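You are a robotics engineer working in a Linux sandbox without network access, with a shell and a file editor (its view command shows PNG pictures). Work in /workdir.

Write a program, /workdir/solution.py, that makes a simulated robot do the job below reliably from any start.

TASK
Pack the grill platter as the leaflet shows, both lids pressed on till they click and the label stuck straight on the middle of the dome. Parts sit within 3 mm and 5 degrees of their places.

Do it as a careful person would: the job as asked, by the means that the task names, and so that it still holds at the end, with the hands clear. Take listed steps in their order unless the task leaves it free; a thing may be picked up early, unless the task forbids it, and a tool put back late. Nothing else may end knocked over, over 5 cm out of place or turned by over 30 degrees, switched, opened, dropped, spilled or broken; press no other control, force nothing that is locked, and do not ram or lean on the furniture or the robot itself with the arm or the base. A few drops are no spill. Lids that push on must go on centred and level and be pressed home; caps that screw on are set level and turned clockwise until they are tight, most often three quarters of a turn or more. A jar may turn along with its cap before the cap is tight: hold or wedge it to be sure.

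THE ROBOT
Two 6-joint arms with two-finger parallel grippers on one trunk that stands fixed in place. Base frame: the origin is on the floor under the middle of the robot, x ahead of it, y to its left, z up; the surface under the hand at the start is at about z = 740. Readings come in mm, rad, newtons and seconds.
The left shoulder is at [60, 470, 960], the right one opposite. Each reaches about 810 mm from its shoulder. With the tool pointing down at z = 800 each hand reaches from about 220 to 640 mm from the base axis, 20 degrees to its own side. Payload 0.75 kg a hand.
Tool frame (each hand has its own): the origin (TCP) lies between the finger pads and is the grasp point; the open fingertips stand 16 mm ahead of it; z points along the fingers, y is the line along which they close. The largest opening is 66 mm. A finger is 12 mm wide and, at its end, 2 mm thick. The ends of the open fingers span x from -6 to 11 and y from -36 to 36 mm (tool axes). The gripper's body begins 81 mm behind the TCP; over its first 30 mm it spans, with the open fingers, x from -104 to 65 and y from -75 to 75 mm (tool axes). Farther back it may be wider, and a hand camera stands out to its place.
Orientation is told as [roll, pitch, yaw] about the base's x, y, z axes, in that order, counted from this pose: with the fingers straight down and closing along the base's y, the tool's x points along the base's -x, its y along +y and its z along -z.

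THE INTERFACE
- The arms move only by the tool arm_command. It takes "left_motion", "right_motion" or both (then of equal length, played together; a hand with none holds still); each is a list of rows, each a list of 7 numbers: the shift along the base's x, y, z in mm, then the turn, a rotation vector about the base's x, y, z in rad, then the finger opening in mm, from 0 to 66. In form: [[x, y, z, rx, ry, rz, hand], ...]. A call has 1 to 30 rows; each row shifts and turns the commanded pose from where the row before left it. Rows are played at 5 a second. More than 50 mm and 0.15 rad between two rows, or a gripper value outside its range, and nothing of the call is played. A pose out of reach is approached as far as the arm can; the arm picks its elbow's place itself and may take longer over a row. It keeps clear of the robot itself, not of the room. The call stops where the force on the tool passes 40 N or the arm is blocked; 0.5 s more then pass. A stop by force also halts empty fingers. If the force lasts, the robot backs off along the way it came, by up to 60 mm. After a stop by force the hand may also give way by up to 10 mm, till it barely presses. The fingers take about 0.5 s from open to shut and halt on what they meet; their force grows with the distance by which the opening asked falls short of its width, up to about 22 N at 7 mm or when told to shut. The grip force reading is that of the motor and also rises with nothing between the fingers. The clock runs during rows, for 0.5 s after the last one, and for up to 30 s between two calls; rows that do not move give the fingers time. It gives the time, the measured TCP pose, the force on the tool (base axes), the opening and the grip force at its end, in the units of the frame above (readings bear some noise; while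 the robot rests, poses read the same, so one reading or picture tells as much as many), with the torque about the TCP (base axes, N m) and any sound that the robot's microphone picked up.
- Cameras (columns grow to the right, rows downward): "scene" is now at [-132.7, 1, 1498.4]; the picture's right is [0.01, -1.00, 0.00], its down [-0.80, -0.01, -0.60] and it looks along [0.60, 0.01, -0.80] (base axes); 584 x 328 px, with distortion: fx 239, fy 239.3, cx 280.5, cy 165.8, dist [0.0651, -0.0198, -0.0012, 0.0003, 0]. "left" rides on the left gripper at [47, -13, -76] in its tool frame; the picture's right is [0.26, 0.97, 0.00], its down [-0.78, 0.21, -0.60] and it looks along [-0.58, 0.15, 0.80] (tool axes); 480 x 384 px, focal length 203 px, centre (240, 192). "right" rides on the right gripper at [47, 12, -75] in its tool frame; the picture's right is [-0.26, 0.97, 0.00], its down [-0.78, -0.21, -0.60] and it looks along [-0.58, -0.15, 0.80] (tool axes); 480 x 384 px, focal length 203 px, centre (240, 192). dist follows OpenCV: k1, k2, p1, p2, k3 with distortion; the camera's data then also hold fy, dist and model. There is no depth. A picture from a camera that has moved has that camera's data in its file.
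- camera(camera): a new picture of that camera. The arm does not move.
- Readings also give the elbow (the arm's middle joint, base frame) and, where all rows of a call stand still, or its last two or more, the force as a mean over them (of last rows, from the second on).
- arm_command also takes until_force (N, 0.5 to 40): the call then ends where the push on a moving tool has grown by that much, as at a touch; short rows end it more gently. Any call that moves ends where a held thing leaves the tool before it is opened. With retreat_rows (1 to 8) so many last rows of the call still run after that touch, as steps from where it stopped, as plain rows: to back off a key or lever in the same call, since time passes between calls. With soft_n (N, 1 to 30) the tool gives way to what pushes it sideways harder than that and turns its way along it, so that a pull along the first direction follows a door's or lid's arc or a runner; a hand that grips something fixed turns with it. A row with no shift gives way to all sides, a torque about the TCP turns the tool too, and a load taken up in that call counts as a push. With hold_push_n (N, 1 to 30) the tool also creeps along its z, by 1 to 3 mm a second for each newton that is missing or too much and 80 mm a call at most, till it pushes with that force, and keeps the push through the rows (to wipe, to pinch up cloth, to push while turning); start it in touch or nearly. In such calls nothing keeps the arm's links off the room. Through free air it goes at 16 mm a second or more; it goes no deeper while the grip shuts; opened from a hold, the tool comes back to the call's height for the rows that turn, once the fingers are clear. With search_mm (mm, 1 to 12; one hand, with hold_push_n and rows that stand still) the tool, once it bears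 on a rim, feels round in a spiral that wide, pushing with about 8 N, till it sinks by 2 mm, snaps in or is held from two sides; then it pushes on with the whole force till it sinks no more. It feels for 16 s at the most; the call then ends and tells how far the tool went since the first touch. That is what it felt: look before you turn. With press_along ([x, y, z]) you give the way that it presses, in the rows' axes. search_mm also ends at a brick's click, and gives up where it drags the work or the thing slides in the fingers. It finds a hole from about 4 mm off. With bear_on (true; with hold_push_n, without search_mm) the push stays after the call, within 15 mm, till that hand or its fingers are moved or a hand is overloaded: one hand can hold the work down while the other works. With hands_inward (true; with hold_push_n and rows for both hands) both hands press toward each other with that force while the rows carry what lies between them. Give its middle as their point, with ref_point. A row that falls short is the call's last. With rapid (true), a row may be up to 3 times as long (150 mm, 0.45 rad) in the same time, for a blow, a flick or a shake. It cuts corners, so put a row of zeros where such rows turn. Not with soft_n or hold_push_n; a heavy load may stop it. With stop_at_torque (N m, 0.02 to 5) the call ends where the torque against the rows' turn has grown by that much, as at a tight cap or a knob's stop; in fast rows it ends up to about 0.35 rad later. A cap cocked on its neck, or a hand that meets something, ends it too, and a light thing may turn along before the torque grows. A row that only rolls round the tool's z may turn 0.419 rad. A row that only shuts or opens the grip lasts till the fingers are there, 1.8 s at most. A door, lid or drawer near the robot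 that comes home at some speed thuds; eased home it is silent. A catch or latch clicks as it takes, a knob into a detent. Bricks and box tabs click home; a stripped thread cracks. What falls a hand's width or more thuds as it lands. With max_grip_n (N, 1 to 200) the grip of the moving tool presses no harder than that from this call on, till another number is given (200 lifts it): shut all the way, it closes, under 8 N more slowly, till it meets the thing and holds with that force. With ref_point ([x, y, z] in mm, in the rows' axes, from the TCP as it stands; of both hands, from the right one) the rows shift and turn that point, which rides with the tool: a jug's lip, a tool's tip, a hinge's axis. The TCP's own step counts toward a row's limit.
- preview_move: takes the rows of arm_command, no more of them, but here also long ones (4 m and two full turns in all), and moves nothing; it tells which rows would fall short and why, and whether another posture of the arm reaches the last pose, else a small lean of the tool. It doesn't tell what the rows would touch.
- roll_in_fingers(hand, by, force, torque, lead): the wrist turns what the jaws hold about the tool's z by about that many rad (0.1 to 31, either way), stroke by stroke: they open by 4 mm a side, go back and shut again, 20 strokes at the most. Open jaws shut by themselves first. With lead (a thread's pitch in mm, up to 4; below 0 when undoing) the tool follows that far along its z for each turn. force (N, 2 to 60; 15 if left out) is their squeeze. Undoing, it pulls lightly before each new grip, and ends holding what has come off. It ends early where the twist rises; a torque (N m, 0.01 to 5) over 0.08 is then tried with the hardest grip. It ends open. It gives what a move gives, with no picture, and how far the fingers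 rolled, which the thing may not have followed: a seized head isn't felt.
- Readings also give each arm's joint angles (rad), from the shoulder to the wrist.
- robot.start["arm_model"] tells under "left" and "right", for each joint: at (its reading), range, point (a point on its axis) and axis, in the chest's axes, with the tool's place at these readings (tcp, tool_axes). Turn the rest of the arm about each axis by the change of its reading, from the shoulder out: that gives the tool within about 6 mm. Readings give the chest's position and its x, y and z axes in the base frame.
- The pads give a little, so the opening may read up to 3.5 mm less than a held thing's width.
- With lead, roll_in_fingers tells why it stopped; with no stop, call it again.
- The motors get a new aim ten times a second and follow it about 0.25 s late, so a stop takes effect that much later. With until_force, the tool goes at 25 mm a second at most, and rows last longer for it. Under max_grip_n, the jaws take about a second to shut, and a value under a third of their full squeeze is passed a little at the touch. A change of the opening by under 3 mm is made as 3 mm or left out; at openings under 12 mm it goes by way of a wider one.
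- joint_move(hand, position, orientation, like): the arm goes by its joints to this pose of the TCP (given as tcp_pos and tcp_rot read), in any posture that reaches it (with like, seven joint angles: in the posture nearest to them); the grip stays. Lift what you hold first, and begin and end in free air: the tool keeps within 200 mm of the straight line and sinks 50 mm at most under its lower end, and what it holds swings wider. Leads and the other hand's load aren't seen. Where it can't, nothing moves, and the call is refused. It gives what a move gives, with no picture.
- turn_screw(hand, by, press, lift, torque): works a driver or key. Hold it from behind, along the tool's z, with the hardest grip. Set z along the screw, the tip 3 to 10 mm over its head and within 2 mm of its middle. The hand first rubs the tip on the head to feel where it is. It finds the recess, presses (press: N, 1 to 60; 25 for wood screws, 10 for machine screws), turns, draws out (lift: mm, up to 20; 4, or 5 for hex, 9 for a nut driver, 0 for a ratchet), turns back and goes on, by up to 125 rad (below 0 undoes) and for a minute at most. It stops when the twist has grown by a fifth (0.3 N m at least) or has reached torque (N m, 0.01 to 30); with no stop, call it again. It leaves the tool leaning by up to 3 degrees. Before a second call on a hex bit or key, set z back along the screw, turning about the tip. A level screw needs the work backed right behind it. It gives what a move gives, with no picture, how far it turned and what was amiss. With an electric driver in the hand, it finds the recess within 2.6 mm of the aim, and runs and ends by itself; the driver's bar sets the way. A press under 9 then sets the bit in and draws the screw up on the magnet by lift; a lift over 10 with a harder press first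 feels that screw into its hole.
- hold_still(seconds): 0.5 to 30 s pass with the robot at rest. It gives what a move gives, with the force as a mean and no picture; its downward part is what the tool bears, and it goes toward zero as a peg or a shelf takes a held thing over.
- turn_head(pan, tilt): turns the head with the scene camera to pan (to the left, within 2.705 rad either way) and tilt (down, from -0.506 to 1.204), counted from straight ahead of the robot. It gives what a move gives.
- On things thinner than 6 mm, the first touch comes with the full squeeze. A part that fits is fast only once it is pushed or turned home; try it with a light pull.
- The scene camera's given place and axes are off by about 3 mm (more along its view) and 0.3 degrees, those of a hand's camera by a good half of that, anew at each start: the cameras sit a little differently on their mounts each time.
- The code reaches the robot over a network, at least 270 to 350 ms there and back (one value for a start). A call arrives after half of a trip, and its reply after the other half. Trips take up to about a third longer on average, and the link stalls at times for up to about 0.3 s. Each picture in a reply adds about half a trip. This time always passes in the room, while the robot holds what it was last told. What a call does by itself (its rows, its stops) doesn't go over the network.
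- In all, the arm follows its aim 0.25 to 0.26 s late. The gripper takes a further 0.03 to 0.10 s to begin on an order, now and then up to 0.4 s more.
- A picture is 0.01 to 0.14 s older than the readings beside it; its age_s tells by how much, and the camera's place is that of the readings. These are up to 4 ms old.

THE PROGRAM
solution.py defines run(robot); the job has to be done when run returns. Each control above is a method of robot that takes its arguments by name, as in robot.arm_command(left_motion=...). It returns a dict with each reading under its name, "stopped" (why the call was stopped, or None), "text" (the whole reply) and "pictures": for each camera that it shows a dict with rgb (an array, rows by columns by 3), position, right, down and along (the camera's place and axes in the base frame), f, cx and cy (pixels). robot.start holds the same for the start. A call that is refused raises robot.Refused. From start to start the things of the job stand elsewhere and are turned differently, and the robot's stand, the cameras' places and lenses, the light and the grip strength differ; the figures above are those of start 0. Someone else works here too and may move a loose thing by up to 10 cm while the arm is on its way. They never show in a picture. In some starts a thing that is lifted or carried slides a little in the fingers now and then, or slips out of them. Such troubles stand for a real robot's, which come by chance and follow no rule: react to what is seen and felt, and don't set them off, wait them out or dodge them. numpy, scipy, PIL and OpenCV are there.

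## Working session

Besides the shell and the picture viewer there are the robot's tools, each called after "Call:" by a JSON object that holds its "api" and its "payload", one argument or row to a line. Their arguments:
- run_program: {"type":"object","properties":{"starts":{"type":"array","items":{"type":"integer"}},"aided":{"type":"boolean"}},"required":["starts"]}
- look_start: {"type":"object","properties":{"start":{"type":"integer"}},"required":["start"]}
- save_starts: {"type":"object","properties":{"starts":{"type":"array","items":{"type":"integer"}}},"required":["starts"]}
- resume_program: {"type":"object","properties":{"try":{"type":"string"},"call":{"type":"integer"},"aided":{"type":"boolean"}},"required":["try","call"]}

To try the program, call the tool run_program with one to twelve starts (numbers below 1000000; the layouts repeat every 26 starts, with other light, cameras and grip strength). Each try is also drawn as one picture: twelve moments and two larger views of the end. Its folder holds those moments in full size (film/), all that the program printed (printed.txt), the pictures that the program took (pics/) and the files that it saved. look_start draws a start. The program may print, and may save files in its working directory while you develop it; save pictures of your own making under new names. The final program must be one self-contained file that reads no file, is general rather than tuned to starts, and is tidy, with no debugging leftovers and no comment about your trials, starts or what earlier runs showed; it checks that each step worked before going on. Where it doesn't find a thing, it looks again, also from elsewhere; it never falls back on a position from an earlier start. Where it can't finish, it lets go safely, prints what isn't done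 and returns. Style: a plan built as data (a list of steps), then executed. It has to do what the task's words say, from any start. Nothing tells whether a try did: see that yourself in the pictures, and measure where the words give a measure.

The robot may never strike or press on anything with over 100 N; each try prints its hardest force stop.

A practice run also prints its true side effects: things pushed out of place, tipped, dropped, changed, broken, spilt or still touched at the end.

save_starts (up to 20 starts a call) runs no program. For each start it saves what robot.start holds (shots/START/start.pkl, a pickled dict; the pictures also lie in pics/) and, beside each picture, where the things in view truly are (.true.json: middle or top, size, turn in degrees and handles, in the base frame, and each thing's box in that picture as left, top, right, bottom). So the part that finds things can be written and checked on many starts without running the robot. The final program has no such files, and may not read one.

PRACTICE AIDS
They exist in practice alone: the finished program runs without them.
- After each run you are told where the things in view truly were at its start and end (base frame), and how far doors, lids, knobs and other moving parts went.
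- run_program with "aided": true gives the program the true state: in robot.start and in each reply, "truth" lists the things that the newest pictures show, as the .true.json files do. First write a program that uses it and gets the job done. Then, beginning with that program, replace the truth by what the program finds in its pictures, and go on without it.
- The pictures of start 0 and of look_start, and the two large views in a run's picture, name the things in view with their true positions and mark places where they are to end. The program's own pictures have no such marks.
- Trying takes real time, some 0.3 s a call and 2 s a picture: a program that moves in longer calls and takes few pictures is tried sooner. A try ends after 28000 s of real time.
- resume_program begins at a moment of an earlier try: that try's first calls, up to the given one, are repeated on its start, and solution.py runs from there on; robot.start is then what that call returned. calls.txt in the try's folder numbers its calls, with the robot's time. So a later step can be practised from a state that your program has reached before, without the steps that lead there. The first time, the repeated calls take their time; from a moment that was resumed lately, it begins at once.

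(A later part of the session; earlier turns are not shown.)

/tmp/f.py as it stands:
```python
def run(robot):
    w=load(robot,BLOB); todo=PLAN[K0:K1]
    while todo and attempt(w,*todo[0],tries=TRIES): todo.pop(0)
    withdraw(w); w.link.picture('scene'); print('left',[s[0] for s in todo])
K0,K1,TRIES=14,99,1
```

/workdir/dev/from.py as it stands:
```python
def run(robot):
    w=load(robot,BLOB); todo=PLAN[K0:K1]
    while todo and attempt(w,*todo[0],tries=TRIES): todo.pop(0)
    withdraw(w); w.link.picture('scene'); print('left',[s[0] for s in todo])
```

```bash
cd /workdir && cat src/g_grasps* src/h_moves*
```

```text
# ---------------------------------------------------------------- choosing grasps

class Grip:
    """How a kind is taken: its width, the opening before, the squeeze, the height of the contact
    and of the lowest fingertip, the turn that leaves it looking the same, and the ways to come at it."""

    def __init__(self, width, opening, force, level, low, period, headings=range(0, 360, 10), rolls=(0,), asides=(0,),
                 release=9):
        self.width, self.opening, self.force, self.release = width, opening, force, release
        self.level, self.low, self.period = level, low, period
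        self.headings = np.radians(headings)
        tilts = TILTS if len(headings) > 2 else np.r_[TILTS, -TILTS[1:]]
        self.stances = sorted(itertools.product(tilts, np.radians(rolls), asides), key=self.awkwardness)

    @staticmethod
    def awkwardness(stance):
        return (stance[0] / 0.4) ** 2 + (stance[1] / 0.12) ** 2

    def frame(self, heading, stance, rim):
        """The tool's frame in the thing's, with the fingertips over any rim that stands round it."""
        tilt, roll, aside = stance
        R = rot_x(roll) @ leaning(0, tilt)
        drop = 6 * abs(R[2, 0]) + self.width / 2 * abs(R[2, 1])
        depth = max(1.0 if roll else 2.0, (self.level - self.low - drop) / -R[2, 2])
        lowest = self.level - drop + depth * R[2, 2]
        contact = np.array([0, aside, self.level + max(0, rim + 1.2 - lowest)])
        return frame(R=rot_z(heading)) @ frame(contact - R @ [3, 0, 16 - depth], R)


TILTS = np.radians([0, 8, 15, 21, 27, 32, 37, 41, 44, 47])
GRIPS = {
    "plain patty": Grip(51.5, 66, 4.5, 13, 6.5, math.pi / 2),
    "cheese patty": Grip(51.5, 66, 4.5, 13, 6.5, math.pi / 2),
    "sausage": Grip(24, 39, 4.5, 11, 6.0, math.pi, (0, 180), (0, -7, 7, -14, 14, -20, 20)),
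    "butter cup": Grip(49, 66, 4.5, 29, 17, 0),
    "cup lid": Grip(56, 66, 6.0, 8, 2.5, 0),
    "dome": Grip(24, 56, 15.0, 56, 47.5, math.pi, (90, 270), asides=(-99, 99), release=20),
}
NO_WAY = 1000.0


def strain(arm, T):
    """How ill a tool frame suits an arm."""
    stretch = max(arm.chain.stretch(T), arm.chain.stretch(shifted(T, 70 * UP)))
    q = arm.chain.solve(T) if stretch < 0.975 else None
    if not arm.chain.allows(q, 0.045):
        return NO_WAY
    to_limit = np.minimum(q - arm.chain.limits[:, 0], arm.chain.limits[:, 1] - q)
    return (max(0, stretch - 0.9) / 0.05) ** 2 + (np.maximum(0, 1 - to_limit / 0.25) ** 2).sum() * 3 + (
        q[5] / 2.5) ** 4 + 0.3 * max(0, 0.5 - abs(q[4])) / 0.1


def crowding(T, gap, blocks):
    """How near the hand comes to other things."""
    fingers = room_around(apply(T, finger_shell(gap)), blocks).min()
    body = room_around(apply(T, HAND_SHELL), blocks).min()
    if fingers < -0.5 or body < 5:
        return NO_WAY
    return max(0, 1 - fingers / 4) * 4 + max(0, 1 - body / 18) * 6


def rim_around(world, thing, T):
    """The height of the pocket's rim that stands round a thing at that frame, if any."""
    x, y, z = apply(inv(world.the("tray").pose), T[:3, 3])
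    if abs(x) > 150 or abs(y) > 110 or z > TRAY_FLOOR + 3:
        return -10.0
    return SLOT_RIM if thing.kind == "sausage" else RING_RIM


class Leg:
    """One carry: an arm, its grasp, and the turn about the upright with which the thing is set down."""

    def __init__(self, cost=NO_WAY, arm=None, grasp=None, turn=0.0):
        self.cost, self.arm, self.grasp, self.turn = cost, arm, grasp, turn


def best_leg(world, arm, thing, source, goal):
    """The easiest way for one arm to take a thing from one frame to another."""
    grip = GRIPS[thing.kind]
    if max(norm(T[:2, 3] - arm.chain.shoulder[:2]) for T in (source, goal)) > 735:
        return Leg()
    source = frame(source[:3, 3], rot_z(yaw_of(source)))
    blocks, rim = world.blocks(thing), rim_around(world, thing, source)
    turns = np.arange(0, 6.28, grip.period or math.radians(10))
    best = Leg()
    for stance in grip.stances:
        lean = grip.awkwardness(stance)
        if lean >= best.cost:
            break
        costs = {}

        def cost_at(end, heading):
            key = (end is goal, round(math.degrees(heading)) % 360)
            if key not in costs:
                T = end @ grip.frame(heading, stance, rim)
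                cost = strain(arm, T)
                if lean + cost < best.cost:
                    cost += crowding(T, grip.width + 7 if end is goal else grip.opening, blocks)
                costs[key] = cost
            return costs[key]

        for heading in grip.headings:
            if lean + cost_at(source, heading) < best.cost:
                for turn in turns:
                    turned = wrap(yaw_of(goal) + turn - yaw_of(source))
                    cost = lean + cost_at(source, heading) + cost_at(goal, heading + turn) + 0.5 * abs(turned)
                    cost += 2.0 * bool(turn and thing.kind.endswith("patty"))
                    if cost < best.cost:
                        best = Leg(cost, arm, grip.frame(heading, stance, rim), turn)
    return best


def waysides(world, thing):
    """Free, level places where a thing may be set down for the other hand, the most suitable first."""
    radius = 62 if thing.kind == "sausage" else 40
    rim = np.vstack([outline(r, r, r, 0, 10)[0] for r in (radius, radius / 2, 1)])
    blocks = world.blocks(thing)
    tray = world.the("tray").pose
    nearest = min((apply(board.pose, board.body)[:, 0].min() for board in world.things if "board" in board.kind),
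                  default=tray[0, 3] - 150)
    places = [(np.array([x, y, z]), fuss) for x in np.arange(nearest + 40, tray[0, 3] + 80, 15)
              for y in range(-180, 181, 15) for z, fuss in ((TABLE + 8, 0), (TABLE, 60 if GRIPS[thing.kind].period else 0))]
    if thing.kind.endswith("patty"):
        places += [(apply(tray, [*pocket, TRAY_FLOOR]), 25) for pocket in ROUND_POCKETS]
    found = []
    for place, fuss in places:
        far = max(norm(place[:2] - arm.chain.shoulder[:2]) for arm in world.arms)
        in_pocket = fuss == 25
        if far < 715 and room_around(place + rim * (0.6 if in_pocket else 1) + UP * 6, blocks).min() > 4:
            if room_around(place + rim * 0.7, blocks).max() < 1:
                found.append((max(far, 600) + fuss + 0.1 * norm(place - thing.place), place))
    chosen = []
    for _, place in sorted(found, key=lambda pair: pair[0]):
        if len(chosen) < 6 and all(norm(place - other) > 35 for other in chosen):
            chosen.append(place)
    return chosen


def next_leg(world, thing, goal):
    """The cost of the way to a goal, its first carry, and the frame at which that ends if it is a wayside."""
    direct = min((best_leg(world, arm, thing, thing.pose, goal) for arm in world.arms), key=lambda leg: leg.cost)
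    best = (direct.cost, direct, None)
    if direct.cost > 9:
        giver = min(world.arms, key=lambda arm: norm(thing.place - arm.chain.shoulder))
        for place in waysides(world, thing):
            stop = frame(place, goal[:3, :3])
            first = best_leg(world, giver, thing, thing.pose, stop)
            if first.cost < best[0]:
                cost = first.cost + best_leg(world, world.other(giver), thing, stop, goal).cost + 4
                best = min(best, (cost, first, stop), key=lambda way: way[0])
            if best[0] < 12:
                break
    return best


def touching(world, spots, *without, spins=(0,)):
    """How the shut fingertips best come down on some spots: the cost, the arm, and its frame at the first."""
    blocks, best = world.blocks(*without), (NO_WAY, None, None)
    for tilt, spin, arm in itertools.product(np.r_[TILTS, 0.87, 0.92], np.radians(spins), world.arms):
        for aside in np.radians(np.arange(-40, 41, 8)):
            R = leaning(bearing(arm.chain.shoulder, spots[0]) + aside, tilt) @ rot_z(spin)
            frames = [frame(spot + UP * (6 * abs(R[2, 0]) + 2 * abs(R[2, 1])) - R @ TIP, R) for spot in spots]
            cost = (tilt / 0.4) ** 2 + 0.3 * abs(aside) + 0.3 * abs(spin)
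            if cost < best[0]:
                cost += max(strain(arm, T) for T in frames)
            if cost < best[0]:
                cost += max(crowding(shifted(T, 2 * UP), 0, blocks) for T in frames)
            if cost < best[0]:
                best = (cost, arm, frames[0])
    return best


def best_drag(world, thing, goal):
    """How a fingertip best draws a thing to where a hand can take it: the cost, the arm, its frame and the shift."""
    blocks, foot = world.blocks(thing), thing.body[thing.body[:, 2] == 0] + 7.5 * UP
    top = thing.place + UP * thing.body[:, 2].max()
    room = min(7, room_around(thing.place + foot, blocks).min()) - 0.5
    shifts = [length * rot_z(heading)[:, 0] for heading in np.radians(np.arange(120, 241, 20)) for length in (50, 90)]
    shifts = [shift for shift in shifts if all(
        room_around(thing.place + foot + shift * t, blocks).min() > room for t in np.linspace(0, 1, 8))]
    takes = [min(best_leg(world, arm, thing, shifted(thing.pose, shift), goal).cost for arm in world.arms)
             for shift in shifts]
    best = (NO_WAY, None, None, None)
    for take, shift in sorted(zip(takes, shifts), key=lambda pair: pair[0])[:4]:
        spots = [top + shift * (7 / norm(shift) + t) for t in (0, 0.5, 1)]
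        cost, arm, T = touching(world, spots, thing, spins=range(-90, 91, 30))
        best = min(best, (0.5 * cost + take, arm, T, shift), key=lambda way: way[0])
    return best


# ---------------------------------------------------------------- picking and placing

PADS = np.array([3.0, 0.0, 12.0])


def grasp_on(thing, grasp):
    """The tool's frame for a grasp, which keeps its lean even if the thing is not quite level."""
    T = level(thing.pose) @ grasp
    return shifted(T, apply(thing.pose @ grasp, PADS) - apply(T, PADS))


def expect(world, arm, thing, spans=WIDE):
    """Looks at a thing that should be in view."""
    if not world.look(arm, spans).agrees(thing, share=0.45):
        raise lose(thing, "isn't where it should be")


def pick(world, arm, thing, grasp):
    """Takes a thing with the given grasp and lifts it clear."""
    grip = GRIPS[thing.kind]
    over = UP * min(40, thing.body[:, 2].max() + 8)
    world.rest(world.other(arm))
    arm.opening = grip.opening
    world.travel(arm, shifted(grasp_on(thing, grasp), over + 42 * UP))
    thing.unsettle(RESTING * 3)
    expect(world, arm, thing)
    arm.line_to(shifted(grasp_on(thing, grasp), over), pace=15)
    thing.unsettle(RESTING)
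    expect(world, arm, thing)
    goal = grasp_on(thing, grasp)
    arm.settle_at(shifted(goal, over), PADS, within=2.0, height=8, tries=2)
    arm.ease_to(goal, PADS)
    if arm.settle_at(goal, PADS, within=1.5, height=1.2, tries=3) > 4 or arm.miss(goal, PADS)[2] < -3.5:
        raise lose(thing, "didn't come between the fingers")
    arm.grip(0, grip.force, rows=3)
    if abs(arm.gap - grip.width + 2) > 4.5:
        raise lose(thing, f"let the fingers shut to {arm.gap:.0f} mm")
    take_up(arm, thing, grasp)
    world.rise(arm, 35)
    check_in_hand(world, arm)


def take_up(arm, thing, grasp):
    """Notes that the fingers have shut on a thing, which has brought it to their middle."""
    local = inv(arm.pose) @ thing.pose
    local[1, 3] -= apply(local @ grasp, PADS)[1]
    thing.origin, arm.held = level(thing.pose), thing
    thing.put(local, [0.7, 0.4, 0.7, 0.01, 0.02, 0.01], arm)


def still_holds(arm):
    return arm.held.kind == "label" or arm.gap > GRIPS[arm.held.kind].width - 9


def check_in_hand(world, arm, spans=WIDE):
    """Looks how the thing sits in the fingers now, for it may have slid."""
    thing, belief = arm.held, world.belief
    view = world.view_from(arm)
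    if not still_holds(arm):
        raise Trouble(f"the {thing.kind} has left the fingers")
    before, x, cov = thing.local, belief.x.copy(), belief.cov.copy()
    thing.unsettle([0.8, 0.3, 0.8, 0.01, 0.06, 0.01])
    belief.cov[thing.part, thing.part][:3, :3] += np.outer(arm.pose[2, :3], arm.pose[2, :3]) * 4 ** 2
    fit = world.fit_to(arm, view, spans)
    moved = np.linalg.norm(apply(thing.local, thing.body) - apply(before, thing.body), axis=1).mean()
    if not fit.agrees(thing, least=8, share=0.4):
        belief.x, belief.cov = x, cov
        thing.unsettle([8, 0.5, 8, 0.02, 0.25, 0.02])
        fit = world.fit_to(arm, view, WIDEST)
    elif moved < 2.5:
        belief.x, belief.cov = x, cov
        thing.unsettle([0.25, 0.1, 0.25, 0.002, 0.006, 0.002])
        fit = world.fit_to(arm, view, spans)
    if not fit.agrees(thing, least=8, share=0.4):
        thing.put(before, [2, 0.5, 2, 0.01, 0.05, 0.01], arm)
        raise Trouble(f"the {thing.kind} doesn't sit right in the fingers")
    return fit


def carry(world, arm, goal):
    """Brings the held thing through the air; the wide dome goes level and keeps off the back of the table."""
    thing = arm.held
    if thing.kind != "dome":
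        world.travel(arm, goal @ inv(thing.local), room=15, pace=30)
        return
    start = shifted(thing.pose, UP * max(0, TABLE + 62 - thing.place[2]))
    way = gap_between(start, shifted(goal, UP * max(0, TABLE + 62 - goal[2, 3])))
    frames = [nudged(start, way * t) for t in np.linspace(0, 1, 9)]
    far = np.array([apply(T, thing.body)[:, 0].max() for T in frames])
    excess = np.maximum(0, far - np.linspace(far[0], far[-1], len(far)))
    arm.line_to(*[shifted(T, [-back, 0, 0]) @ inv(thing.local) for T, back in zip(frames, excess)], pace=25)


def let_go(world, arm, height):
    """Opens the fingers on a thing that stands at that height, and lifts them off it."""
    thing, arm.held = arm.held, None
    T = level(thing.pose)
    T[2, 3] = height
    thing.put(T, RESTING * [2.5, 2.5, 1, 1, 1, 3])
    arm.grip(arm.gap + GRIPS[thing.kind].release, rows=2)
    for _ in range(3):
        if arm.gap > arm.opening - 2.5:
            break
        # The fingertips are caught inside a rim: ease them in, lift them a little and open again.
        opening = arm.opening
        arm.grip(arm.gap - 3)
        world.rise(arm, 3)
        arm.grip(opening, rows=2)
    world.rise(arm, thing.body[:, 2].max() + 25)


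def place(world, arm, goal):
    """Sets the held thing down at the frame that goal() gives, steering by the hand's camera."""
    thing, tray = arm.held, world.the("tray")

    def tool_at(height):
        return shifted(goal(), UP * height) @ inv(thing.local)

    rim = rim_around(world, thing, goal())
    clear = 3 + max(rim, 6)
    carry(world, arm, shifted(goal(), 45 * UP))
    world.unsettle_tray(2.0)
    if not check_in_hand(world, arm).agrees(tray, share=0.4) and norm(goal()[:2, 3] - tray.place[:2]) < 140:
        raise lose(tray, "isn't where it should be")
    arm.line_to(tool_at(clear + 3), pace=12)
    for _ in range(4):
        check_in_hand(world, arm, NARROW)
        foot = thing.local[:3, 3]
        off = norm(arm.miss(tool_at(clear), foot)[:2])
        arm.settle_at(tool_at(clear), foot, height=4)
        if off < 2.0:
            break
    tips = apply(inv(thing.local), finger_shell(arm.gap))[:, 2].min()
    down = tool_at(max(0, rim + 1.2 - tips))
    arm.ease_to(down, foot)
    arm.settle_at(down, foot, within=1.2, height=1.5, tries=3)
    if not still_holds(arm):
        raise Trouble(f"the {thing.kind} has left the fingers")
    let_go(world, arm, goal()[2, 3])
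    world.unsettle_tray(0.4)
    expect(world, arm, thing)


def put_back(world, arm):
    """Returns the held thing to where it was taken from."""
    thing = arm.held
    carry(world, arm, shifted(thing.origin, 40 * UP))
    down = shifted(thing.origin, 2 * UP) @ inv(thing.local)
    arm.line_to(down, pace=12)
    arm.settle_at(down, PADS, within=3)
    let_go(world, arm, thing.origin[2, 3])


def drag(world, arm, thing, T, shift):
    """Draws a thing over the table with the shut fingertips, which touch its top at the given frame."""
    lever, end = T[:3, 3] - thing.place, thing.place + shift

    def tool_at(height):
        return frame(thing.place + lever + UP * height, T[:3, :3])

    world.rest(world.other(arm))
    arm.opening = 0
    world.travel(arm, tool_at(50))
    thing.unsettle(RESTING * 3)
    expect(world, arm, thing)
    for _ in range(5):
        if norm(end - thing.place) < 15:
            break
        stroke = (end - thing.place) * min(1, 32 / norm(end - thing.place))
        arm.line_to(tool_at(10), pace=12)
        arm.settle_at(tool_at(3), TIP, within=3, height=3)
        arm.press(tool_at(0), TIP, 2.5)
        arm.line_to(shifted(tool_at(0), stroke), pace=6, push=5)
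        thing.put(shifted(thing.pose, 0.8 * stroke), RESTING * 8)
        world.rise(arm, 30)
        expect(world, arm, thing, WIDEST)


def bring(world, thing, goal, tolerance):
    """Gets a thing to the frame that goal() gives, by way of the other hand if need be."""
    if thing.holder:
        put_back(world, thing.holder)
    for _ in range(6):
        if norm(thing.place[:2] - goal()[:2, 3]) < tolerance:
            return
        cost, leg, stop = next_leg(world, thing, goal())
        if thing.kind == "cup lid" and cost > 7 and thing not in world.contents():
            dearness, arm, T, shift = best_drag(world, thing, goal())
            if dearness < min(cost, NO_WAY / 2):
                drag(world, arm, thing, T, shift)
                continue
        if cost >= NO_WAY:
            raise Trouble(f"no hand can bring the {thing.kind} to its place")
        end = goal if stop is None else (lambda: stop)
        pick(world, leg.arm, thing, leg.grasp)
        place(world, leg.arm, lambda: end() @ frame(R=rot_z(leg.turn)))
    raise Trouble(f"the {thing.kind} won't sit in its place")


# ---------------------------------------------------------------- pressing

def come_over(world, thing, spot):
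    """Brings the shut fingertips over a spot of a thing; gives the arm and its axes' frame for touching it."""
    cost, arm, T = touching(world, [apply(thing.pose, spot)], thing)
    if cost >= NO_WAY:
        raise Trouble(f"no hand can press on the {thing.kind}")
    touch = inv(thing.pose) @ T
    world.rest(world.other(arm))
    arm.opening = 0
    world.travel(arm, shifted(T, 45 * UP))
    world.unsettle_tray(1.0)
    expect(world, arm, thing)
    arm.line_to(shifted(thing.pose @ touch, 10 * UP), pace=12)
    world.look(arm, NARROW)
    return arm, touch


def press_home(world, lid):
    """Presses on the middle of a lid, harder and harder, till it clicks."""
    clicks = world.link.clicks
    arm, touch = come_over(world, lid, UP * lid.body[:, 2].max())
    arm.settle_at(shifted(lid.pose @ touch, 3 * UP), TIP, within=1.5, height=2.5)
    for force in (2, 5, 8, 11, 14, 17, 20, 23):
        if arm.press(lid.pose @ touch, TIP, force) or world.link.clicks > clicks or arm.reading("contact_force")[2] > 36:
            break
    world.rise(arm, 50)
    world.unsettle_tray(1.0)
    if world.link.clicks == clicks:
        raise Trouble(f"the {lid.kind} didn't click")
```

```bash
cd /workdir && cat src/i_label* src/j_plan*; cat dev/trace.py; cat dev/x.sh dev/from.sh dev/build.sh
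```

```text
# ---------------------------------------------------------------- the label

def pinch(spot, heading, pitch, flip):
    """The tool's frame in the label's: the fingertips at a spot, one over the other, pointing down by pitch degrees."""
    R = leaning(math.radians(heading), math.radians(90 - pitch)) @ rot_z(flip * math.pi / 2)
    return frame(spot - R @ TIP, R)


def by_corner(back=0, up=0, pitch=0):
    return pinch(np.array([32, -24 - back, up]), 90, pitch, 1)


def by_end(back=0, up=0, pitch=0):
    return pinch(np.array([-31 - back, 0, up]), 0, pitch, -1)


def planar(point, yaw):
    return frame((point[0], point[1], 0), rot_z(yaw))


def grasp_of(local):
    """The left tool's frame in the label's, had the label no droop."""
    return planar(apply(inv(local), TIP), yaw_of(inv(local) @ inv(by_end()))) @ by_end(-31)


FOLD = 14.2
PEELING = ((20, 4), (35, 6), (50, 10), (60, 16), (60, 26), (60, 40), (50, 60), (20, 80), (0, 90))
MEETING = frame((470, 0, 930), rot_z(-math.pi / 4) @ rot_x(-0.3) @ rot_y(0.3))
LAYING_PITCH = math.radians(43)
DABS = [(x, y * k) for x, k in ((0, 1), (28, -1), (-28, 1)) for y in (-23, 0, 23)]


def peel_label(world):
    """Pinches the label's free corner with the right hand and rolls it off the feeder."""
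    arm, label, feeder = world.right, world.the("label"), world.the("feeder")
    world.rest(world.left)
    arm.opening = 20
    label.unsettle(RESTING * 3)
    if not world.look_at(arm, label.place, 170).agrees(label):
        raise lose(feeder, "doesn't show its label")
    world.travel(arm, level(label.pose) @ by_corner(66, 40, 20))
    if world.look(arm).denies(label):
        raise lose(feeder, "isn't where it should be")
    arm.line_to(level(label.pose) @ by_corner(31, 3, 20), pace=15)
    world.look(arm, NARROW)
    start = level(label.pose)
    arm.settle_at(start @ by_corner(31, 3, 20), TIP, within=2, height=2)
    arm.line_to(start @ by_corner(0, 3, 20), pace=8)
    arm.settle_at(start @ by_corner(0, 3, 20), TIP)
    arm.grip(0, 200, rows=3)
    grasp = inv(start) @ arm.pose
    label.origin, arm.held = start, label
    label.put(inv(by_corner()), [3, 2, 3, 0.15, 0.1, 0.15], arm)
    for angle, up in PEELING:
        arm.line_to(shifted(start, UP * up) @ hinged((FOLD, 0, 0), rot_y(-math.radians(angle))) @ grasp, pace=8)


def pass_label(world):
    """Passes the label to the left hand, which takes it by the end that it will lay it with."""
    giver, taker, label = world.right, world.left, world.the("label")
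    world.travel(giver, MEETING @ inv(label.local), pace=30)
    taker.opening = 30
    world.travel(taker, label.pose @ by_end(70, 60, 35))
    if not world.look(taker, WIDEST).agrees(label, share=0.4):
        raise Trouble("the label isn't in the right hand")
    taker.line_to(label.pose @ by_end(35, 10, 20), pace=15)
    world.look(taker, NARROW)
    taker.line_to(label.pose @ by_end(0, 0, 10), pace=8)
    taker.settle_at(label.pose @ by_end(0, 0, 10), TIP, within=1.5)
    taker.grip(0, 200, rows=3)
    away = label.pose[:3, :3] @ [50, -50, 0]
    pinched = inv(grasp_of(inv(taker.pose) @ label.pose))
    giver.held, taker.held = None, label
    label.put(pinched, [3, 2, 3, 0.15, 0.1, 0.15], taker)
    giver.grip(24, rows=2)
    giver.line_to(shifted(giver.pose, away), pace=8)
    taker.line_to(MEETING @ inv(pinched))
    if not world.look_at(giver, label.place, 170, WIDEST).agrees(label, share=0.4):
        raise Trouble("the label isn't in the left hand")
    seen = inv(grasp_of(label.local))
    slid = np.linalg.norm(apply(seen, label.body) - apply(pinched, label.body), axis=1).max() > 5
    label.put(seen if slid else pinched, [1, 1, 1, 0.1, 0.02, 0.1], taker)


def lay_label(world):
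    """Lets the label's free end down on the dome, slides it to the middle, and presses its fold on."""
    arm, label, dome = world.left, world.the("label"), world.the("dome")
    grasp, mend = grasp_of(label.local), np.eye(4)

    def goal():
        return dome.pose @ frame(UP * DOME_TOP)

    def tool_at(height):
        """The tool's frame with the fold so high over the dome, and the label's far edge kept in its place."""
        free = 42.5 + FOLD
        ahead = free - math.sqrt(free ** 2 - min(height, 42) ** 2)
        return goal() @ mend @ frame((ahead, 0, height)) @ hinged((-FOLD, 0, 0), rot_y(LAYING_PITCH)) @ grasp

    def lies_off(height):
        """Looks how the label's far end lies; gives how far it is off, and the mend that would set that right."""
        arm.settle_at(tool_at(height), middle, within=0.8, height=2, stiffness=80)
        world.unsettle_tray(1.0)
        label.put(goal() @ hinged((42.5, 0, 0), rot_y(height / 70)), [4, 4, 0.2, 0.005, 0.08, 0.06],
                  about=apply(goal(), (42.5, 0, 0)))
        if not world.look(arm).agrees(label, share=0.4):
            raise Trouble("the label doesn't lie on the dome")
        seen = inv(goal()) @ label.pose
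        off = planar(apply(seen, (42.5, 0, 0)), yaw_of(seen)) @ frame((-42.5, 0, 0))
        lag = inv(goal()) @ arm.pose @ inv(tool_at(height)) @ goal()
        lag = planar(apply(lag, (0, 0, 0)), yaw_of(lag))
        return max(norm(off[:2, 3]), abs(yaw_of(off)) * 45), inv(off) @ lag @ mend

    middle = apply(inv(tool_at(5)), goal()[:3, 3])
    world.rest(world.right)
    world.travel(arm, tool_at(75), pace=30)
    world.unsettle_tray(2.0)
    expect(world, arm, world.the("tray"))
    arm.settle_at(tool_at(50), middle, within=1.5, height=3, stiffness=80)
    label.flat_from = FOLD
    for last in (False, False, False, True):
        arm.line_to(*[tool_at(height) for height in (42, 34, 26, 18)], pace=8)
        for _ in range(3):
            off, mend = lies_off(18)
            if off < 1.2:
                break
        for height in (18, 13, 9):
            arm.settle_at(tool_at(height), middle, within=0.8, height=2, stiffness=80)
        off, mended = lies_off(5)
        if off < 1.8 or last:
            break
        arm.line_to(*[tool_at(height) for height in (18, 26, 34, 42, 54)], pace=8)
        mend = mended
    T = arm.pose
    for force in (0.5, 2, 4):
        arm.press(shifted(T, -5 * UP), apply(inv(grasp), (-FOLD, 0, 0)), force)
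    T = shifted(arm.pose, 4 * UP)
    arm.drive([arm.q])
    arm.held, arm.opening, label.flat_from = None, 12, -math.inf
    label.put(goal(), [2, 2, 0.3, 0.005, 0.005, 0.03])
    arm.ease_to(T, TIP)
    back = shifted(T, goal()[:3, :3] @ [-16, 0, 1])
    arm.line_to(back, back @ frame((0, 0, -25)), pace=5)
    world.rise(arm, 50)


def stick_label(world):
    label = world.the("label")
    if label.origin is None:
        peel_label(world)
    if world.right.held:
        pass_label(world)
    lay_label(world)


def smooth_label(world):
    """Dabs the label down all over, and measures how it lies."""
    label = world.the("label")
    arm, touch = come_over(world, label, np.zeros(3))
    for x, y in DABS:
        T = level(label.pose) @ frame((x, y, 0)) @ touch
        arm.line_to(shifted(T, 7 * UP), pace=12)
        arm.press(T, TIP, 4)
        world.rise(arm, 10)
    world.rise(arm, 60)


# ---------------------------------------------------------------- the steps

def find_parts(world):
    """Finds everything with the head's camera, then sets each hand's camera right by looking at it."""
    world.survey()
    tray = world.the("tray")
    for arm, kind in ((world.left, "sausage"), (world.right, "cheese patty")):
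        goods = np.mean([thing.place for thing in world.all(kind)], 0)
        world.look_at(arm, (goods + tray.place) / 2, 300, WIDEST)
        if not world.look_at(arm, (goods + tray.place) / 2, 200).agrees(tray):
            raise lose(tray, "isn't where it should be")
        world.rest(arm)


def pack(world, kind, pocket):
    """Puts one thing of a kind into a pocket of the tray."""
    tray = world.the("tray")
    thing = min((thing for thing in world.all(kind) if thing.pocket in (pocket, None)),
                key=lambda thing: (thing.pocket is None, norm(thing.place - world.left.chain.shoulder)))
    thing.pocket = pocket
    bring(world, thing, lambda: tray.pose @ frame((*pocket, TRAY_FLOOR)), 2.6)


def close(world, kind, under, seat):
    """Puts a lid on and presses it home."""
    lid, base = world.the(kind), world.the(under)
    bring(world, lid, lambda: base.pose @ seat, 3.5)
    press_home(world, lid)
    lid.fix_to(base, seat)


PLAN = [
    ("find the parts", find_parts),
    *[("pack a plain patty", pack, "plain patty", pocket) for pocket in PLAIN_POCKETS],
    *[("pack a cheese patty", pack, "cheese patty", pocket) for pocket in CHEESE_POCKETS],
    *[("pack a sausage", pack, "sausage", pocket) for pocket in LONG_POCKETS],
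    ("put the butter cup in the middle", pack, "butter cup", (0, 0)),
    ("close the butter cup", close, "cup lid", "butter cup", LID_SEAT),
    ("close the dome", close, "dome", "tray", DOME_SEAT),
    ("stick the label on", stick_label),
    ("smooth the label", smooth_label),
]


def free_hands(world):
    """Notes what has left the fingers, opens the empty ones and lifts the hands off the work."""
    for arm in world.arms:
        arm.grip(arm.opening)
        if arm.held and not still_holds(arm):
            thing, arm.held = arm.held, None
            thing.put(level(thing.pose), RESTING * 10)
            thing.lost = True
        if not arm.held and arm.opening < arm.gap - 5:
            arm.grip(arm.gap + 10, rows=2)
        room = room_around(apply(arm.pose, world.shell(arm, arm.gap)), world.blocks()).min()
        if room < 40:
            world.rise(arm, 55 - max(room, 0))


def attempt(world, name, action, *arguments, tries=5):
    """Carries out a step; after a mishap, takes stock and tries again."""
    for k in range(tries):
        try:
            if k:
                free_hands(world)
                world.survey()
            action(world, *arguments)
            return True
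        except (Trouble, world.link.robot.Refused) as trouble:
            print(f"Trying to {name}: {trouble}")
    return False


def withdraw(world):
    """Sets down whatever is still held and takes the hands away."""
    if any(arm.held for arm in world.arms) or world.wanting():
        free_hands(world)
    for arm in world.arms:
        if arm.held and arm.held.kind != "label":
            put_back(world, arm)
        world.rest(arm)


def run(robot):
    world = World(robot)
    left_to_do = list(PLAN)
    while left_to_do and attempt(world, *left_to_do[0]):
        left_to_do.pop(0)
    try:
        withdraw(world)
    except (Trouble, robot.Refused) as trouble:
        print(f"The hands couldn't be taken away: {trouble}")
    print("Not done: " + "; ".join(step[0] for step in left_to_do) if left_to_do else "The platter is packed.")


_ff=open('fits.pkl','wb')
_tf=open('trace.txt','w',1)
def say(*a): print(*a,file=_tf)
def _trace():
    print=say
    g=globals()
    def n(w): return len(w.link.robot.log)-1
    fit0=World.fit_to
    def fit_to(w,a,*A,**K):
        pickle.dump((a.name,A[1],save(w,None)),_ff); _ff.flush()
        b=a.pose; f=fit0(w,a,*A,**K); d=gap_between(b,a.pose)
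        out='%d look %s'%(n(w),a.name[0]); out+=' %s %s'%(d[:3],np.degrees(d[3:]))
        out+=' '+' '.join('%s%d/%d'%(t.kind[:3],*f.support[t]) for t in f.support if t and f.support[t][1]>=10 and (t is a.held or t.kind in('tray','dome','label','cup lid') or f.support[t][0]<.6*f.support[t][1]))
        l=w.all('label')
        if l and l[0].origin is not None and l[0].holder is None:
            o=inv(w.the('dome').pose)@l[0].pose; t={KN.get(t['name']):t for t in w.link.robot.truth or []}
            out+=' LABEL %s %.1f tilt %.0f'%(apply(o,(42.5,0,0))[:2]-42.5*rot_z(yaw_of(o))[:2,0],np.degrees(yaw_of(o)),np.degrees(tilt_of(o)))+' '.join(str([t[k]['centre'],t[k]['yaw'],t[k]['foot_top_z'][1]]) for k in('label','dome') if k in t)
        print(' ',out); return f
    World.fit_to=fit_to
    ease0=Arm.ease_to
    def ease(a,T,point=(0,0,0),*A,**K):
        m=a.miss(T,point); ease0(a,T,point,*A,**K); print('   ',len(a.link.robot.log)-1,'ease',m,'->',a.miss(T,point),'%.1fdeg'%np.degrees(norm(gap_between(a.pose,T)[3:])))
    Arm.ease_to=ease
    press0=Arm.press
    def press(a,T,point,f):
        r=press0(a,T,point,f); print('   ',len(a.link.robot.log)-1,'press',f,'miss',a.miss(T,point),'F',a.reading('contact_force'),'clicks',a.link.clicks,r or ''); return r
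    Arm.press=press
    def err(w,th):
        c=[t for t in (w.link.robot.truth or []) if KN.get(t['name'],t['name'])==th.kind]
        if not c: return ''
        t=min(c,key=lambda t:norm(np.array(t['centre'])-th.place)); return 'truth %s z%s yaw %.0f tilt %s'%(np.array(t['centre'][:2])-th.place[:2],t['foot_top_z'],t['yaw'],t['tilt'])
    g['err']=err
    pick0=pick
    def pick1(w,a,th,G):
        T=th.pose@G; print(n(w),'PICK',a.name,th.kind,th.place,'tilt %.0f'%np.degrees(tilt_of(T)),'stretch %.3f'%a.chain.stretch(T)); pick0(w,a,th,G)
        d=gap_between(inv(G),th.local); print('   held gap %.1f'%a.gap,d[:3],np.degrees(d[3:]),err(w,th))
    g['pick']=pick1
    drag0=drag
    def drag1(w,a,th,T,s):
        p=th.place; print(n(w),'DRAG',a.name,p,s,'tilt %.0f'%np.degrees(tilt_of(T))); drag0(w,a,th,T,s); print('   went',th.place-p,err(w,th))
    g['drag']=drag1
    place0=place
    def place1(w,a,goal):
        th=a.held; place0(w,a,goal); print(n(w),'SET',th.kind,'off',th.place-goal()[:3,3],err(w,th),'| tray',err(w,w.the('tray'))[:20])
    g['place']=place1
    settle0=World.settle
    def settle(w,th,m,yaw):
        settle0(w,th,m,yaw); print('  ',n(w),'found',th.kind,th.place,'%.0f'%np.degrees(yaw),err(w,th))
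    World.settle=settle
    t0=Trouble.__init__
    def t1(s,*a): t0(s,*a); print('TROUBLE',*a)
    Trouble.__init__=t1
    at0=attempt
    def at1(w,name,*A,**K):
        k=[i for i,s in enumerate(PLAN) if s[0]==name and (A[0] is not pack or s[3]==A[2])][0]; save(w,'state%02d.pkl'%k)
        print(n(w),'STEP',k,name,'t',w.link.readings['t']); return at0(w,name,*A,**K)
    g['attempt']=at1
    for nm in('peel_label','pass_label','lay_label','press_home'):
        def wrap_(f0,nm):
            def f(w,*A):
                save(w,'state_%s.pkl'%nm); print(n(w),nm.upper(),'t',w.link.readings['t']); f0(w,*A)
            return f
        g[nm]=wrap_(g[nm],nm)
_trace()
#!/bin/bash
# x.sh exp [state.pkl]
cd /workdir; cat dev/w1.py dev/trace.py $1 > /tmp/e.py
[ -n "$2" ] && python3 -c "import zlib,base64;print('BLOB=%r'%base64.b64encode(zlib.compress(open('$2','rb').read())))" >> /tmp/e.py
dev/build.sh dev /tmp/e.py
#!/bin/bash
# from.sh state.pkl k0 [k1] [tries]
cd /workdir; (cat dev/from.py; echo "K0,K1,TRIES=$2,${3:-99},${4:-1}") > /tmp/f.py; dev/x.sh /tmp/f.py $1
python3 -c "import pickle;print('at',pickle.load(open('$1','rb')).get('at'))"
#!/bin/bash
# build.sh            final program
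# build.sh dev [exp]  with the recorder (and an experiment's run)
cd /workdir
cat src/[a-z]_*.py > solution.py
if [ -n "$1" ]; then [ -n "$2" ] && cat $2 >> solution.py; cat dev/rec.py >> solution.py; fi
python3 -m py_compile solution.py && wc -l solution.py
```

```bash
cd /workdir && cat dev/w1.py dev/from.py dev/none.py dev/rec.py; ls dev; ls runs | tail -15; cat runs/035_start2/trace.txt | sed -n '/PEEL_LABEL/,$p' | cut -c1-230
```

```text
KN={'platter tray':'tray','cheese-topped patty':'cheese patty','beef sausage':'sausage','clear dome lid':'dome','platter label':'label','label feeder':'feeder'}
def tpose(t): return frame([t['centre'][0],t['centre'][1],t['foot_top_z'][0]],rot_z(math.radians(t['yaw'])))
def truth_things(w,truth,sp=.4):
    for t in truth:
        k=KN.get(t['name'],t['name']); T=tpose(t)
        if k=='feeder': continue
        if k=='label': k='feeder'; T=T@inv(LABEL_ON_FEEDER)
        th=Thing(k,w.belief); th.put(T,RESTING*sp); w.things.append(th)
def tr(robot,*names):
    for t in robot.truth:
        if any(n in t['name'] for n in names): print('   truth',t['name'],t['centre'],t['size'],t['yaw'],t['tilt'],t['foot_top_z'])
def save(w,fn='state.pkl'):
    """dev only: keep the belief for resume_program"""
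    d=dict(x=w.belief.x,cov=w.belief.cov,arms={a.name:{k:v for k,v in a.__dict__.items() if k not in('link','belief','chain','held')} for a in w.arms},chains={a.name:a.chain.__dict__ for a in w.arms},
      things=[({k:v for k,v in t.__dict__.items() if k not in('belief','holder','body')},t.holder and t.holder.name) for t in w.things],held={a.name:a.held and w.things.index(a.held) for a in w.arms})
    d['at']=len(w.link.robot.log)-1
    if fn is None: return d
    pickle.dump(d,open(fn,'wb'))
def load(robot,blob):
    import base64,zlib
    w=restore(robot,pickle.loads(zlib.decompress(base64.b64decode(blob)))); w.link.call('hold_still',seconds=0.5)
    for a in w.arms: a.read()
    return w
def restore(robot,d):
    w=World.__new__(World); w.link=Link(robot); w.belief=Belief(); w.things=[]
    for n in('left','right'):
        a=Arm.__new__(Arm); a.__dict__.update(d['arms'][n]); a.link,a.belief,a.held=w.link,w.belief,None; a.chain=Chain.__new__(Chain); a.chain.__dict__.update(d['chains'][n]); setattr(w,n,a)
    w.arms=(w.left,w.right)
    for dd,holder in d['things']:
        t=Thing(dd['kind'],w.belief); t.__dict__.update(dd); t.holder=holder and getattr(w,holder); w.things.append(t)
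    for a in w.arms:
        if d['held'][a.name] is not None: a.held=w.things[d['held'][a.name]]
    w.belief.x,w.belief.cov=d['x'],d['cov']
    return w
def run(robot):
    w=load(robot,BLOB); todo=PLAN[K0:K1]
    while todo and attempt(w,*todo[0],tries=TRIES): todo.pop(0)
    withdraw(w); w.link.picture('scene'); print('left',[s[0] for s in todo])



import pickle, traceback
np.set_printoptions(precision=1,suppress=True,linewidth=190,formatter={'float':lambda v:'%5.1f'%v})


class Rec:
    def __init__(s,robot):
        s._r=robot; s.start=robot.start; s.Refused=robot.Refused; s.log=[('start',{},s.slim(robot.start))]; s.truth=robot.start.get('truth')
    def slim(s,rep):
        d=dict(rep); d['pictures']={k:{a:b for a,b in p.items() if a!='rgb'} for k,p in rep.get('pictures',{}).items()}; return d
    def __getattr__(s,name):
        def f(**kw):
            try: rep=getattr(s._r,name)(**kw)
            except s.Refused as e:
                s.log.append((name,kw,{'refused':str(e)})); raise
            s.log.append((name,kw,s.slim(rep))); s.truth=rep.get('truth') or s.truth
            return rep
        return f
_run=run
def run(robot):
    r=Rec(robot)
    try: _run(r)
    except Exception: traceback.print_exc(file=__import__('sys').stdout)
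    finally: pickle.dump(r.log,open('log.pkl','wb'))
a1.py
a2.py
a3.py
a4.py
a5.py
a6.py
a7.py
a8.py
a9.py
build.sh
calls.py
cams0.pkl
crop.py
e1.py
e2.py
e3.py
e4.py
e5.py
ed.py
exp1.py
exp10.py
exp11.py
exp12.py
exp13.py
exp14.py
exp15.py
exp2.py
exp3.py
exp4.py
exp5.py
exp6.py
exp7.py
exp8.py
exp9.py
fit.py
fl.py
from.py
from.sh
hand.pkl
kin.py
lab.py
masks.pkl
mont.py
none.py
off.py
pic.py
rec.py
rp.py
score.py
t.py
t10.py
t11.py
t12.py
t13.py
t14.py
t15.py
t16.py
t17.py
t18.py
t19.py
t2.py
t20.py
t21.py
t22.py
t23.py
t24.py
t25.py
t26.py
t27.py
t28.py
t29.py
t3.py
t4.py
t5.py
t6.py
t7.py
t8.py
t9.py
trace.py
v1.py
views006.pkl
w0.py
w1.py
x.sh
x2.py
xlib.py
026_start11
027_start11
028_start11
029_start11
030_start0
031_start0
032_start0
033_start0
034_start0
035_start1
035_start2
035_start3
035_start4
035_start5
035_start6
396 PEEL_LABEL t 931.6
  399 look r [ -0.2   2.4   0.7] [  0.3  -0.2  -0.1] tra19/19 lab136/147 dom8/17
  403 look r [  0.0  -3.5   1.5] [ -0.5  -0.2  -0.5] lab148/157
  405 look r [ -0.2  -0.4   0.4] [ -0.0   0.1  -0.1] lab161/184
416 PASS_LABEL t 999.2
  420 look l [  0.2  -0.2   1.3] [ -0.2  -0.1   0.1] tra93/109 lab114/119 dom116/134
  422 look l [ -0.5  -0.6   0.6] [ -0.1   0.0  -0.1] tra67/68 lab115/118 cup25/25 dom84/107
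    424 ease [  2.7   0.6   0.0] -> [  1.6   0.1  -0.3] 0.5deg
    425 ease [  1.6   0.1   0.0] -> [  0.5  -0.9  -0.4] 0.5deg
  433 look r [  0.0  -0.1   0.9] [  0.1   0.1  -0.1] tra41/82 lab116/126 dom97/139
433 LAY_LABEL t 1047.2
  437 look l [ -0.0   0.8   0.4] [  0.6  -0.5  -0.2] tra35/36 cup67/68 dom79/199
    438 ease [  4.3   6.9 -27.9] -> [ -0.6   1.7  -0.7] 0.6deg
    439 ease [ -0.6   1.7   0.0] -> [ -0.9   2.1  -2.8] 0.3deg
    440 ease [ -0.9   2.1  -3.5] -> [ -0.4   0.9  -0.3] 0.4deg
    442 ease [ -0.4   0.9   0.0] -> [ -0.5   0.8   0.2] 0.2deg
    443 ease [ -0.5   0.8   0.0] -> [ -0.1   0.5   0.4] 0.2deg
  444 look l [  0.5  -0.1   1.3] [  0.0  -0.3  -0.1] tra30/35 lab54/57 sau0/17 sau9/58 cup31/31 dom87/165 LABEL [  2.3  -0.3] 1.6 tilt 15[[506.0, 215.0, 821.0], -89.0, 839.0] [[504.0, 220.0, 789.0], -88.0, 820.0]
    445 ease [  0.3   2.3   0.0] -> [  0.8  -0.1   1.7] 0.3deg
    446 ease [  0.8  -0.1   0.0] -> [ -0.4   0.7  -1.0] 0.4deg
  447 look l [  0.1  -0.2   0.2] [  0.1  -0.1  -0.0] tra30/36 lab53/56 che19/34 sau9/18 sau10/52 cup31/31 dom97/171 LABEL [  1.4  -0.4] 0.3 tilt 15[[507.0, 216.0, 821.0], -91.0, 838.0] [[504.0, 220.0, 789.0], -88.0, 820.0]
    448 ease [  0.5   1.3   0.0] -> [  0.2   0.5   0.2] 0.3deg
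  449 look l [  0.1  -0.2   0.1] [  0.1  -0.1  -0.0] tra33/36 lab54/57 che18/33 sau11/19 sau4/47 cup30/30 dom73/170 LABEL [  0.4  -0.6] 0.1 tilt 15[[507.0, 217.0, 821.0], -91.0, 839.0] [[504.0, 220.0, 789.0], -88.0, 820.0]
    450 ease [  0.7   1.9  -4.1] -> [ -0.4   0.2  -0.0] 0.5deg
    451 ease [ -0.4   1.0  -4.0] -> [  0.7  -0.1   1.0] 0.3deg
    452 ease [  0.7   0.4  -3.0] -> [  0.1   0.6   0.2] 0.4deg
  453 look l [ -0.1  -0.2   0.9] [ -0.0   0.1   0.0] tra31/35 lab64/65 sau0/20 cup17/17 dom88/177 LABEL [  1.5   0.5] 0.7 tilt 5[[508.0, 219.0, 815.0], -91.0, 826.0] [[503.0, 220.0, 789.0], -88.0, 820.0]
    454 press 0.5 miss [ -0.1   0.1  -4.9] F [ -0.5   2.0   1.8] clicks 2 
    455 press 2 miss [  0.3  -0.0  -2.2] F [ -4.0   2.0   6.0] clicks 2 
    456 press 4 miss [  0.1  -0.1  -1.8] F [ -2.4   3.5  10.7] clicks 2 
    458 ease [ -0.0   0.3   3.9] -> [  1.3   1.5   1.8] 0.2deg
460 STEP 15 smooth the label t 1111.7
  462 look l [  1.6   0.4  -0.6] [ -0.1  -0.2  -0.0] tra70/70 lab160/161 dom145/317 LABEL [ -2.0   4.6] -2.6 tilt 0[[507.0, 223.0, 803.0], -91.0, 804.0] [[503.0, 221.0, 789.0], -88.0, 820.0]
  464 look l [ -0.4   0.0  -0.0] [  0.0   0.2   0.1] tra35/35 lab160/160 dom114/233 LABEL [ -1.9   4.9] -2.6 tilt 0[[507.0, 223.0, 803.0], -91.0, 804.0] [[503.0, 221.0, 789.0], -88.0, 820.0]
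    466 press 4 miss [  1.5  -0.6   0.1] F [ -0.1   0.5  10.0] clicks 2 
    469 press 4 miss [  1.5  -1.2   0.1] F [ -0.3   0.1  11.1] clicks 2 
    472 press 4 miss [  1.7  -0.7   0.3] F [  1.2  -0.5  12.5] clicks 2 
    475 press 4 miss [  0.9   0.8   0.0] F [ -1.6   0.9  10.7] clicks 2 
    478 press 4 miss [  0.7  -1.1   0.2] F [ -0.2   0.3   9.3] clicks 2 
    481 press 4 miss [  1.0  -1.0   0.3] F [ -4.5   1.9   9.1] clicks 2 
    484 press 4 miss [  1.2   0.0   0.3] F [ -1.6   0.4   8.9] clicks 2 
    487 press 4 miss [  0.9  -1.4   0.4] F [ -2.9   1.9   9.7] clicks 2 
    490 press 4 miss [  0.6  -0.9   0.4] F [  0.6   0.4  10.5] clicks 2 
```

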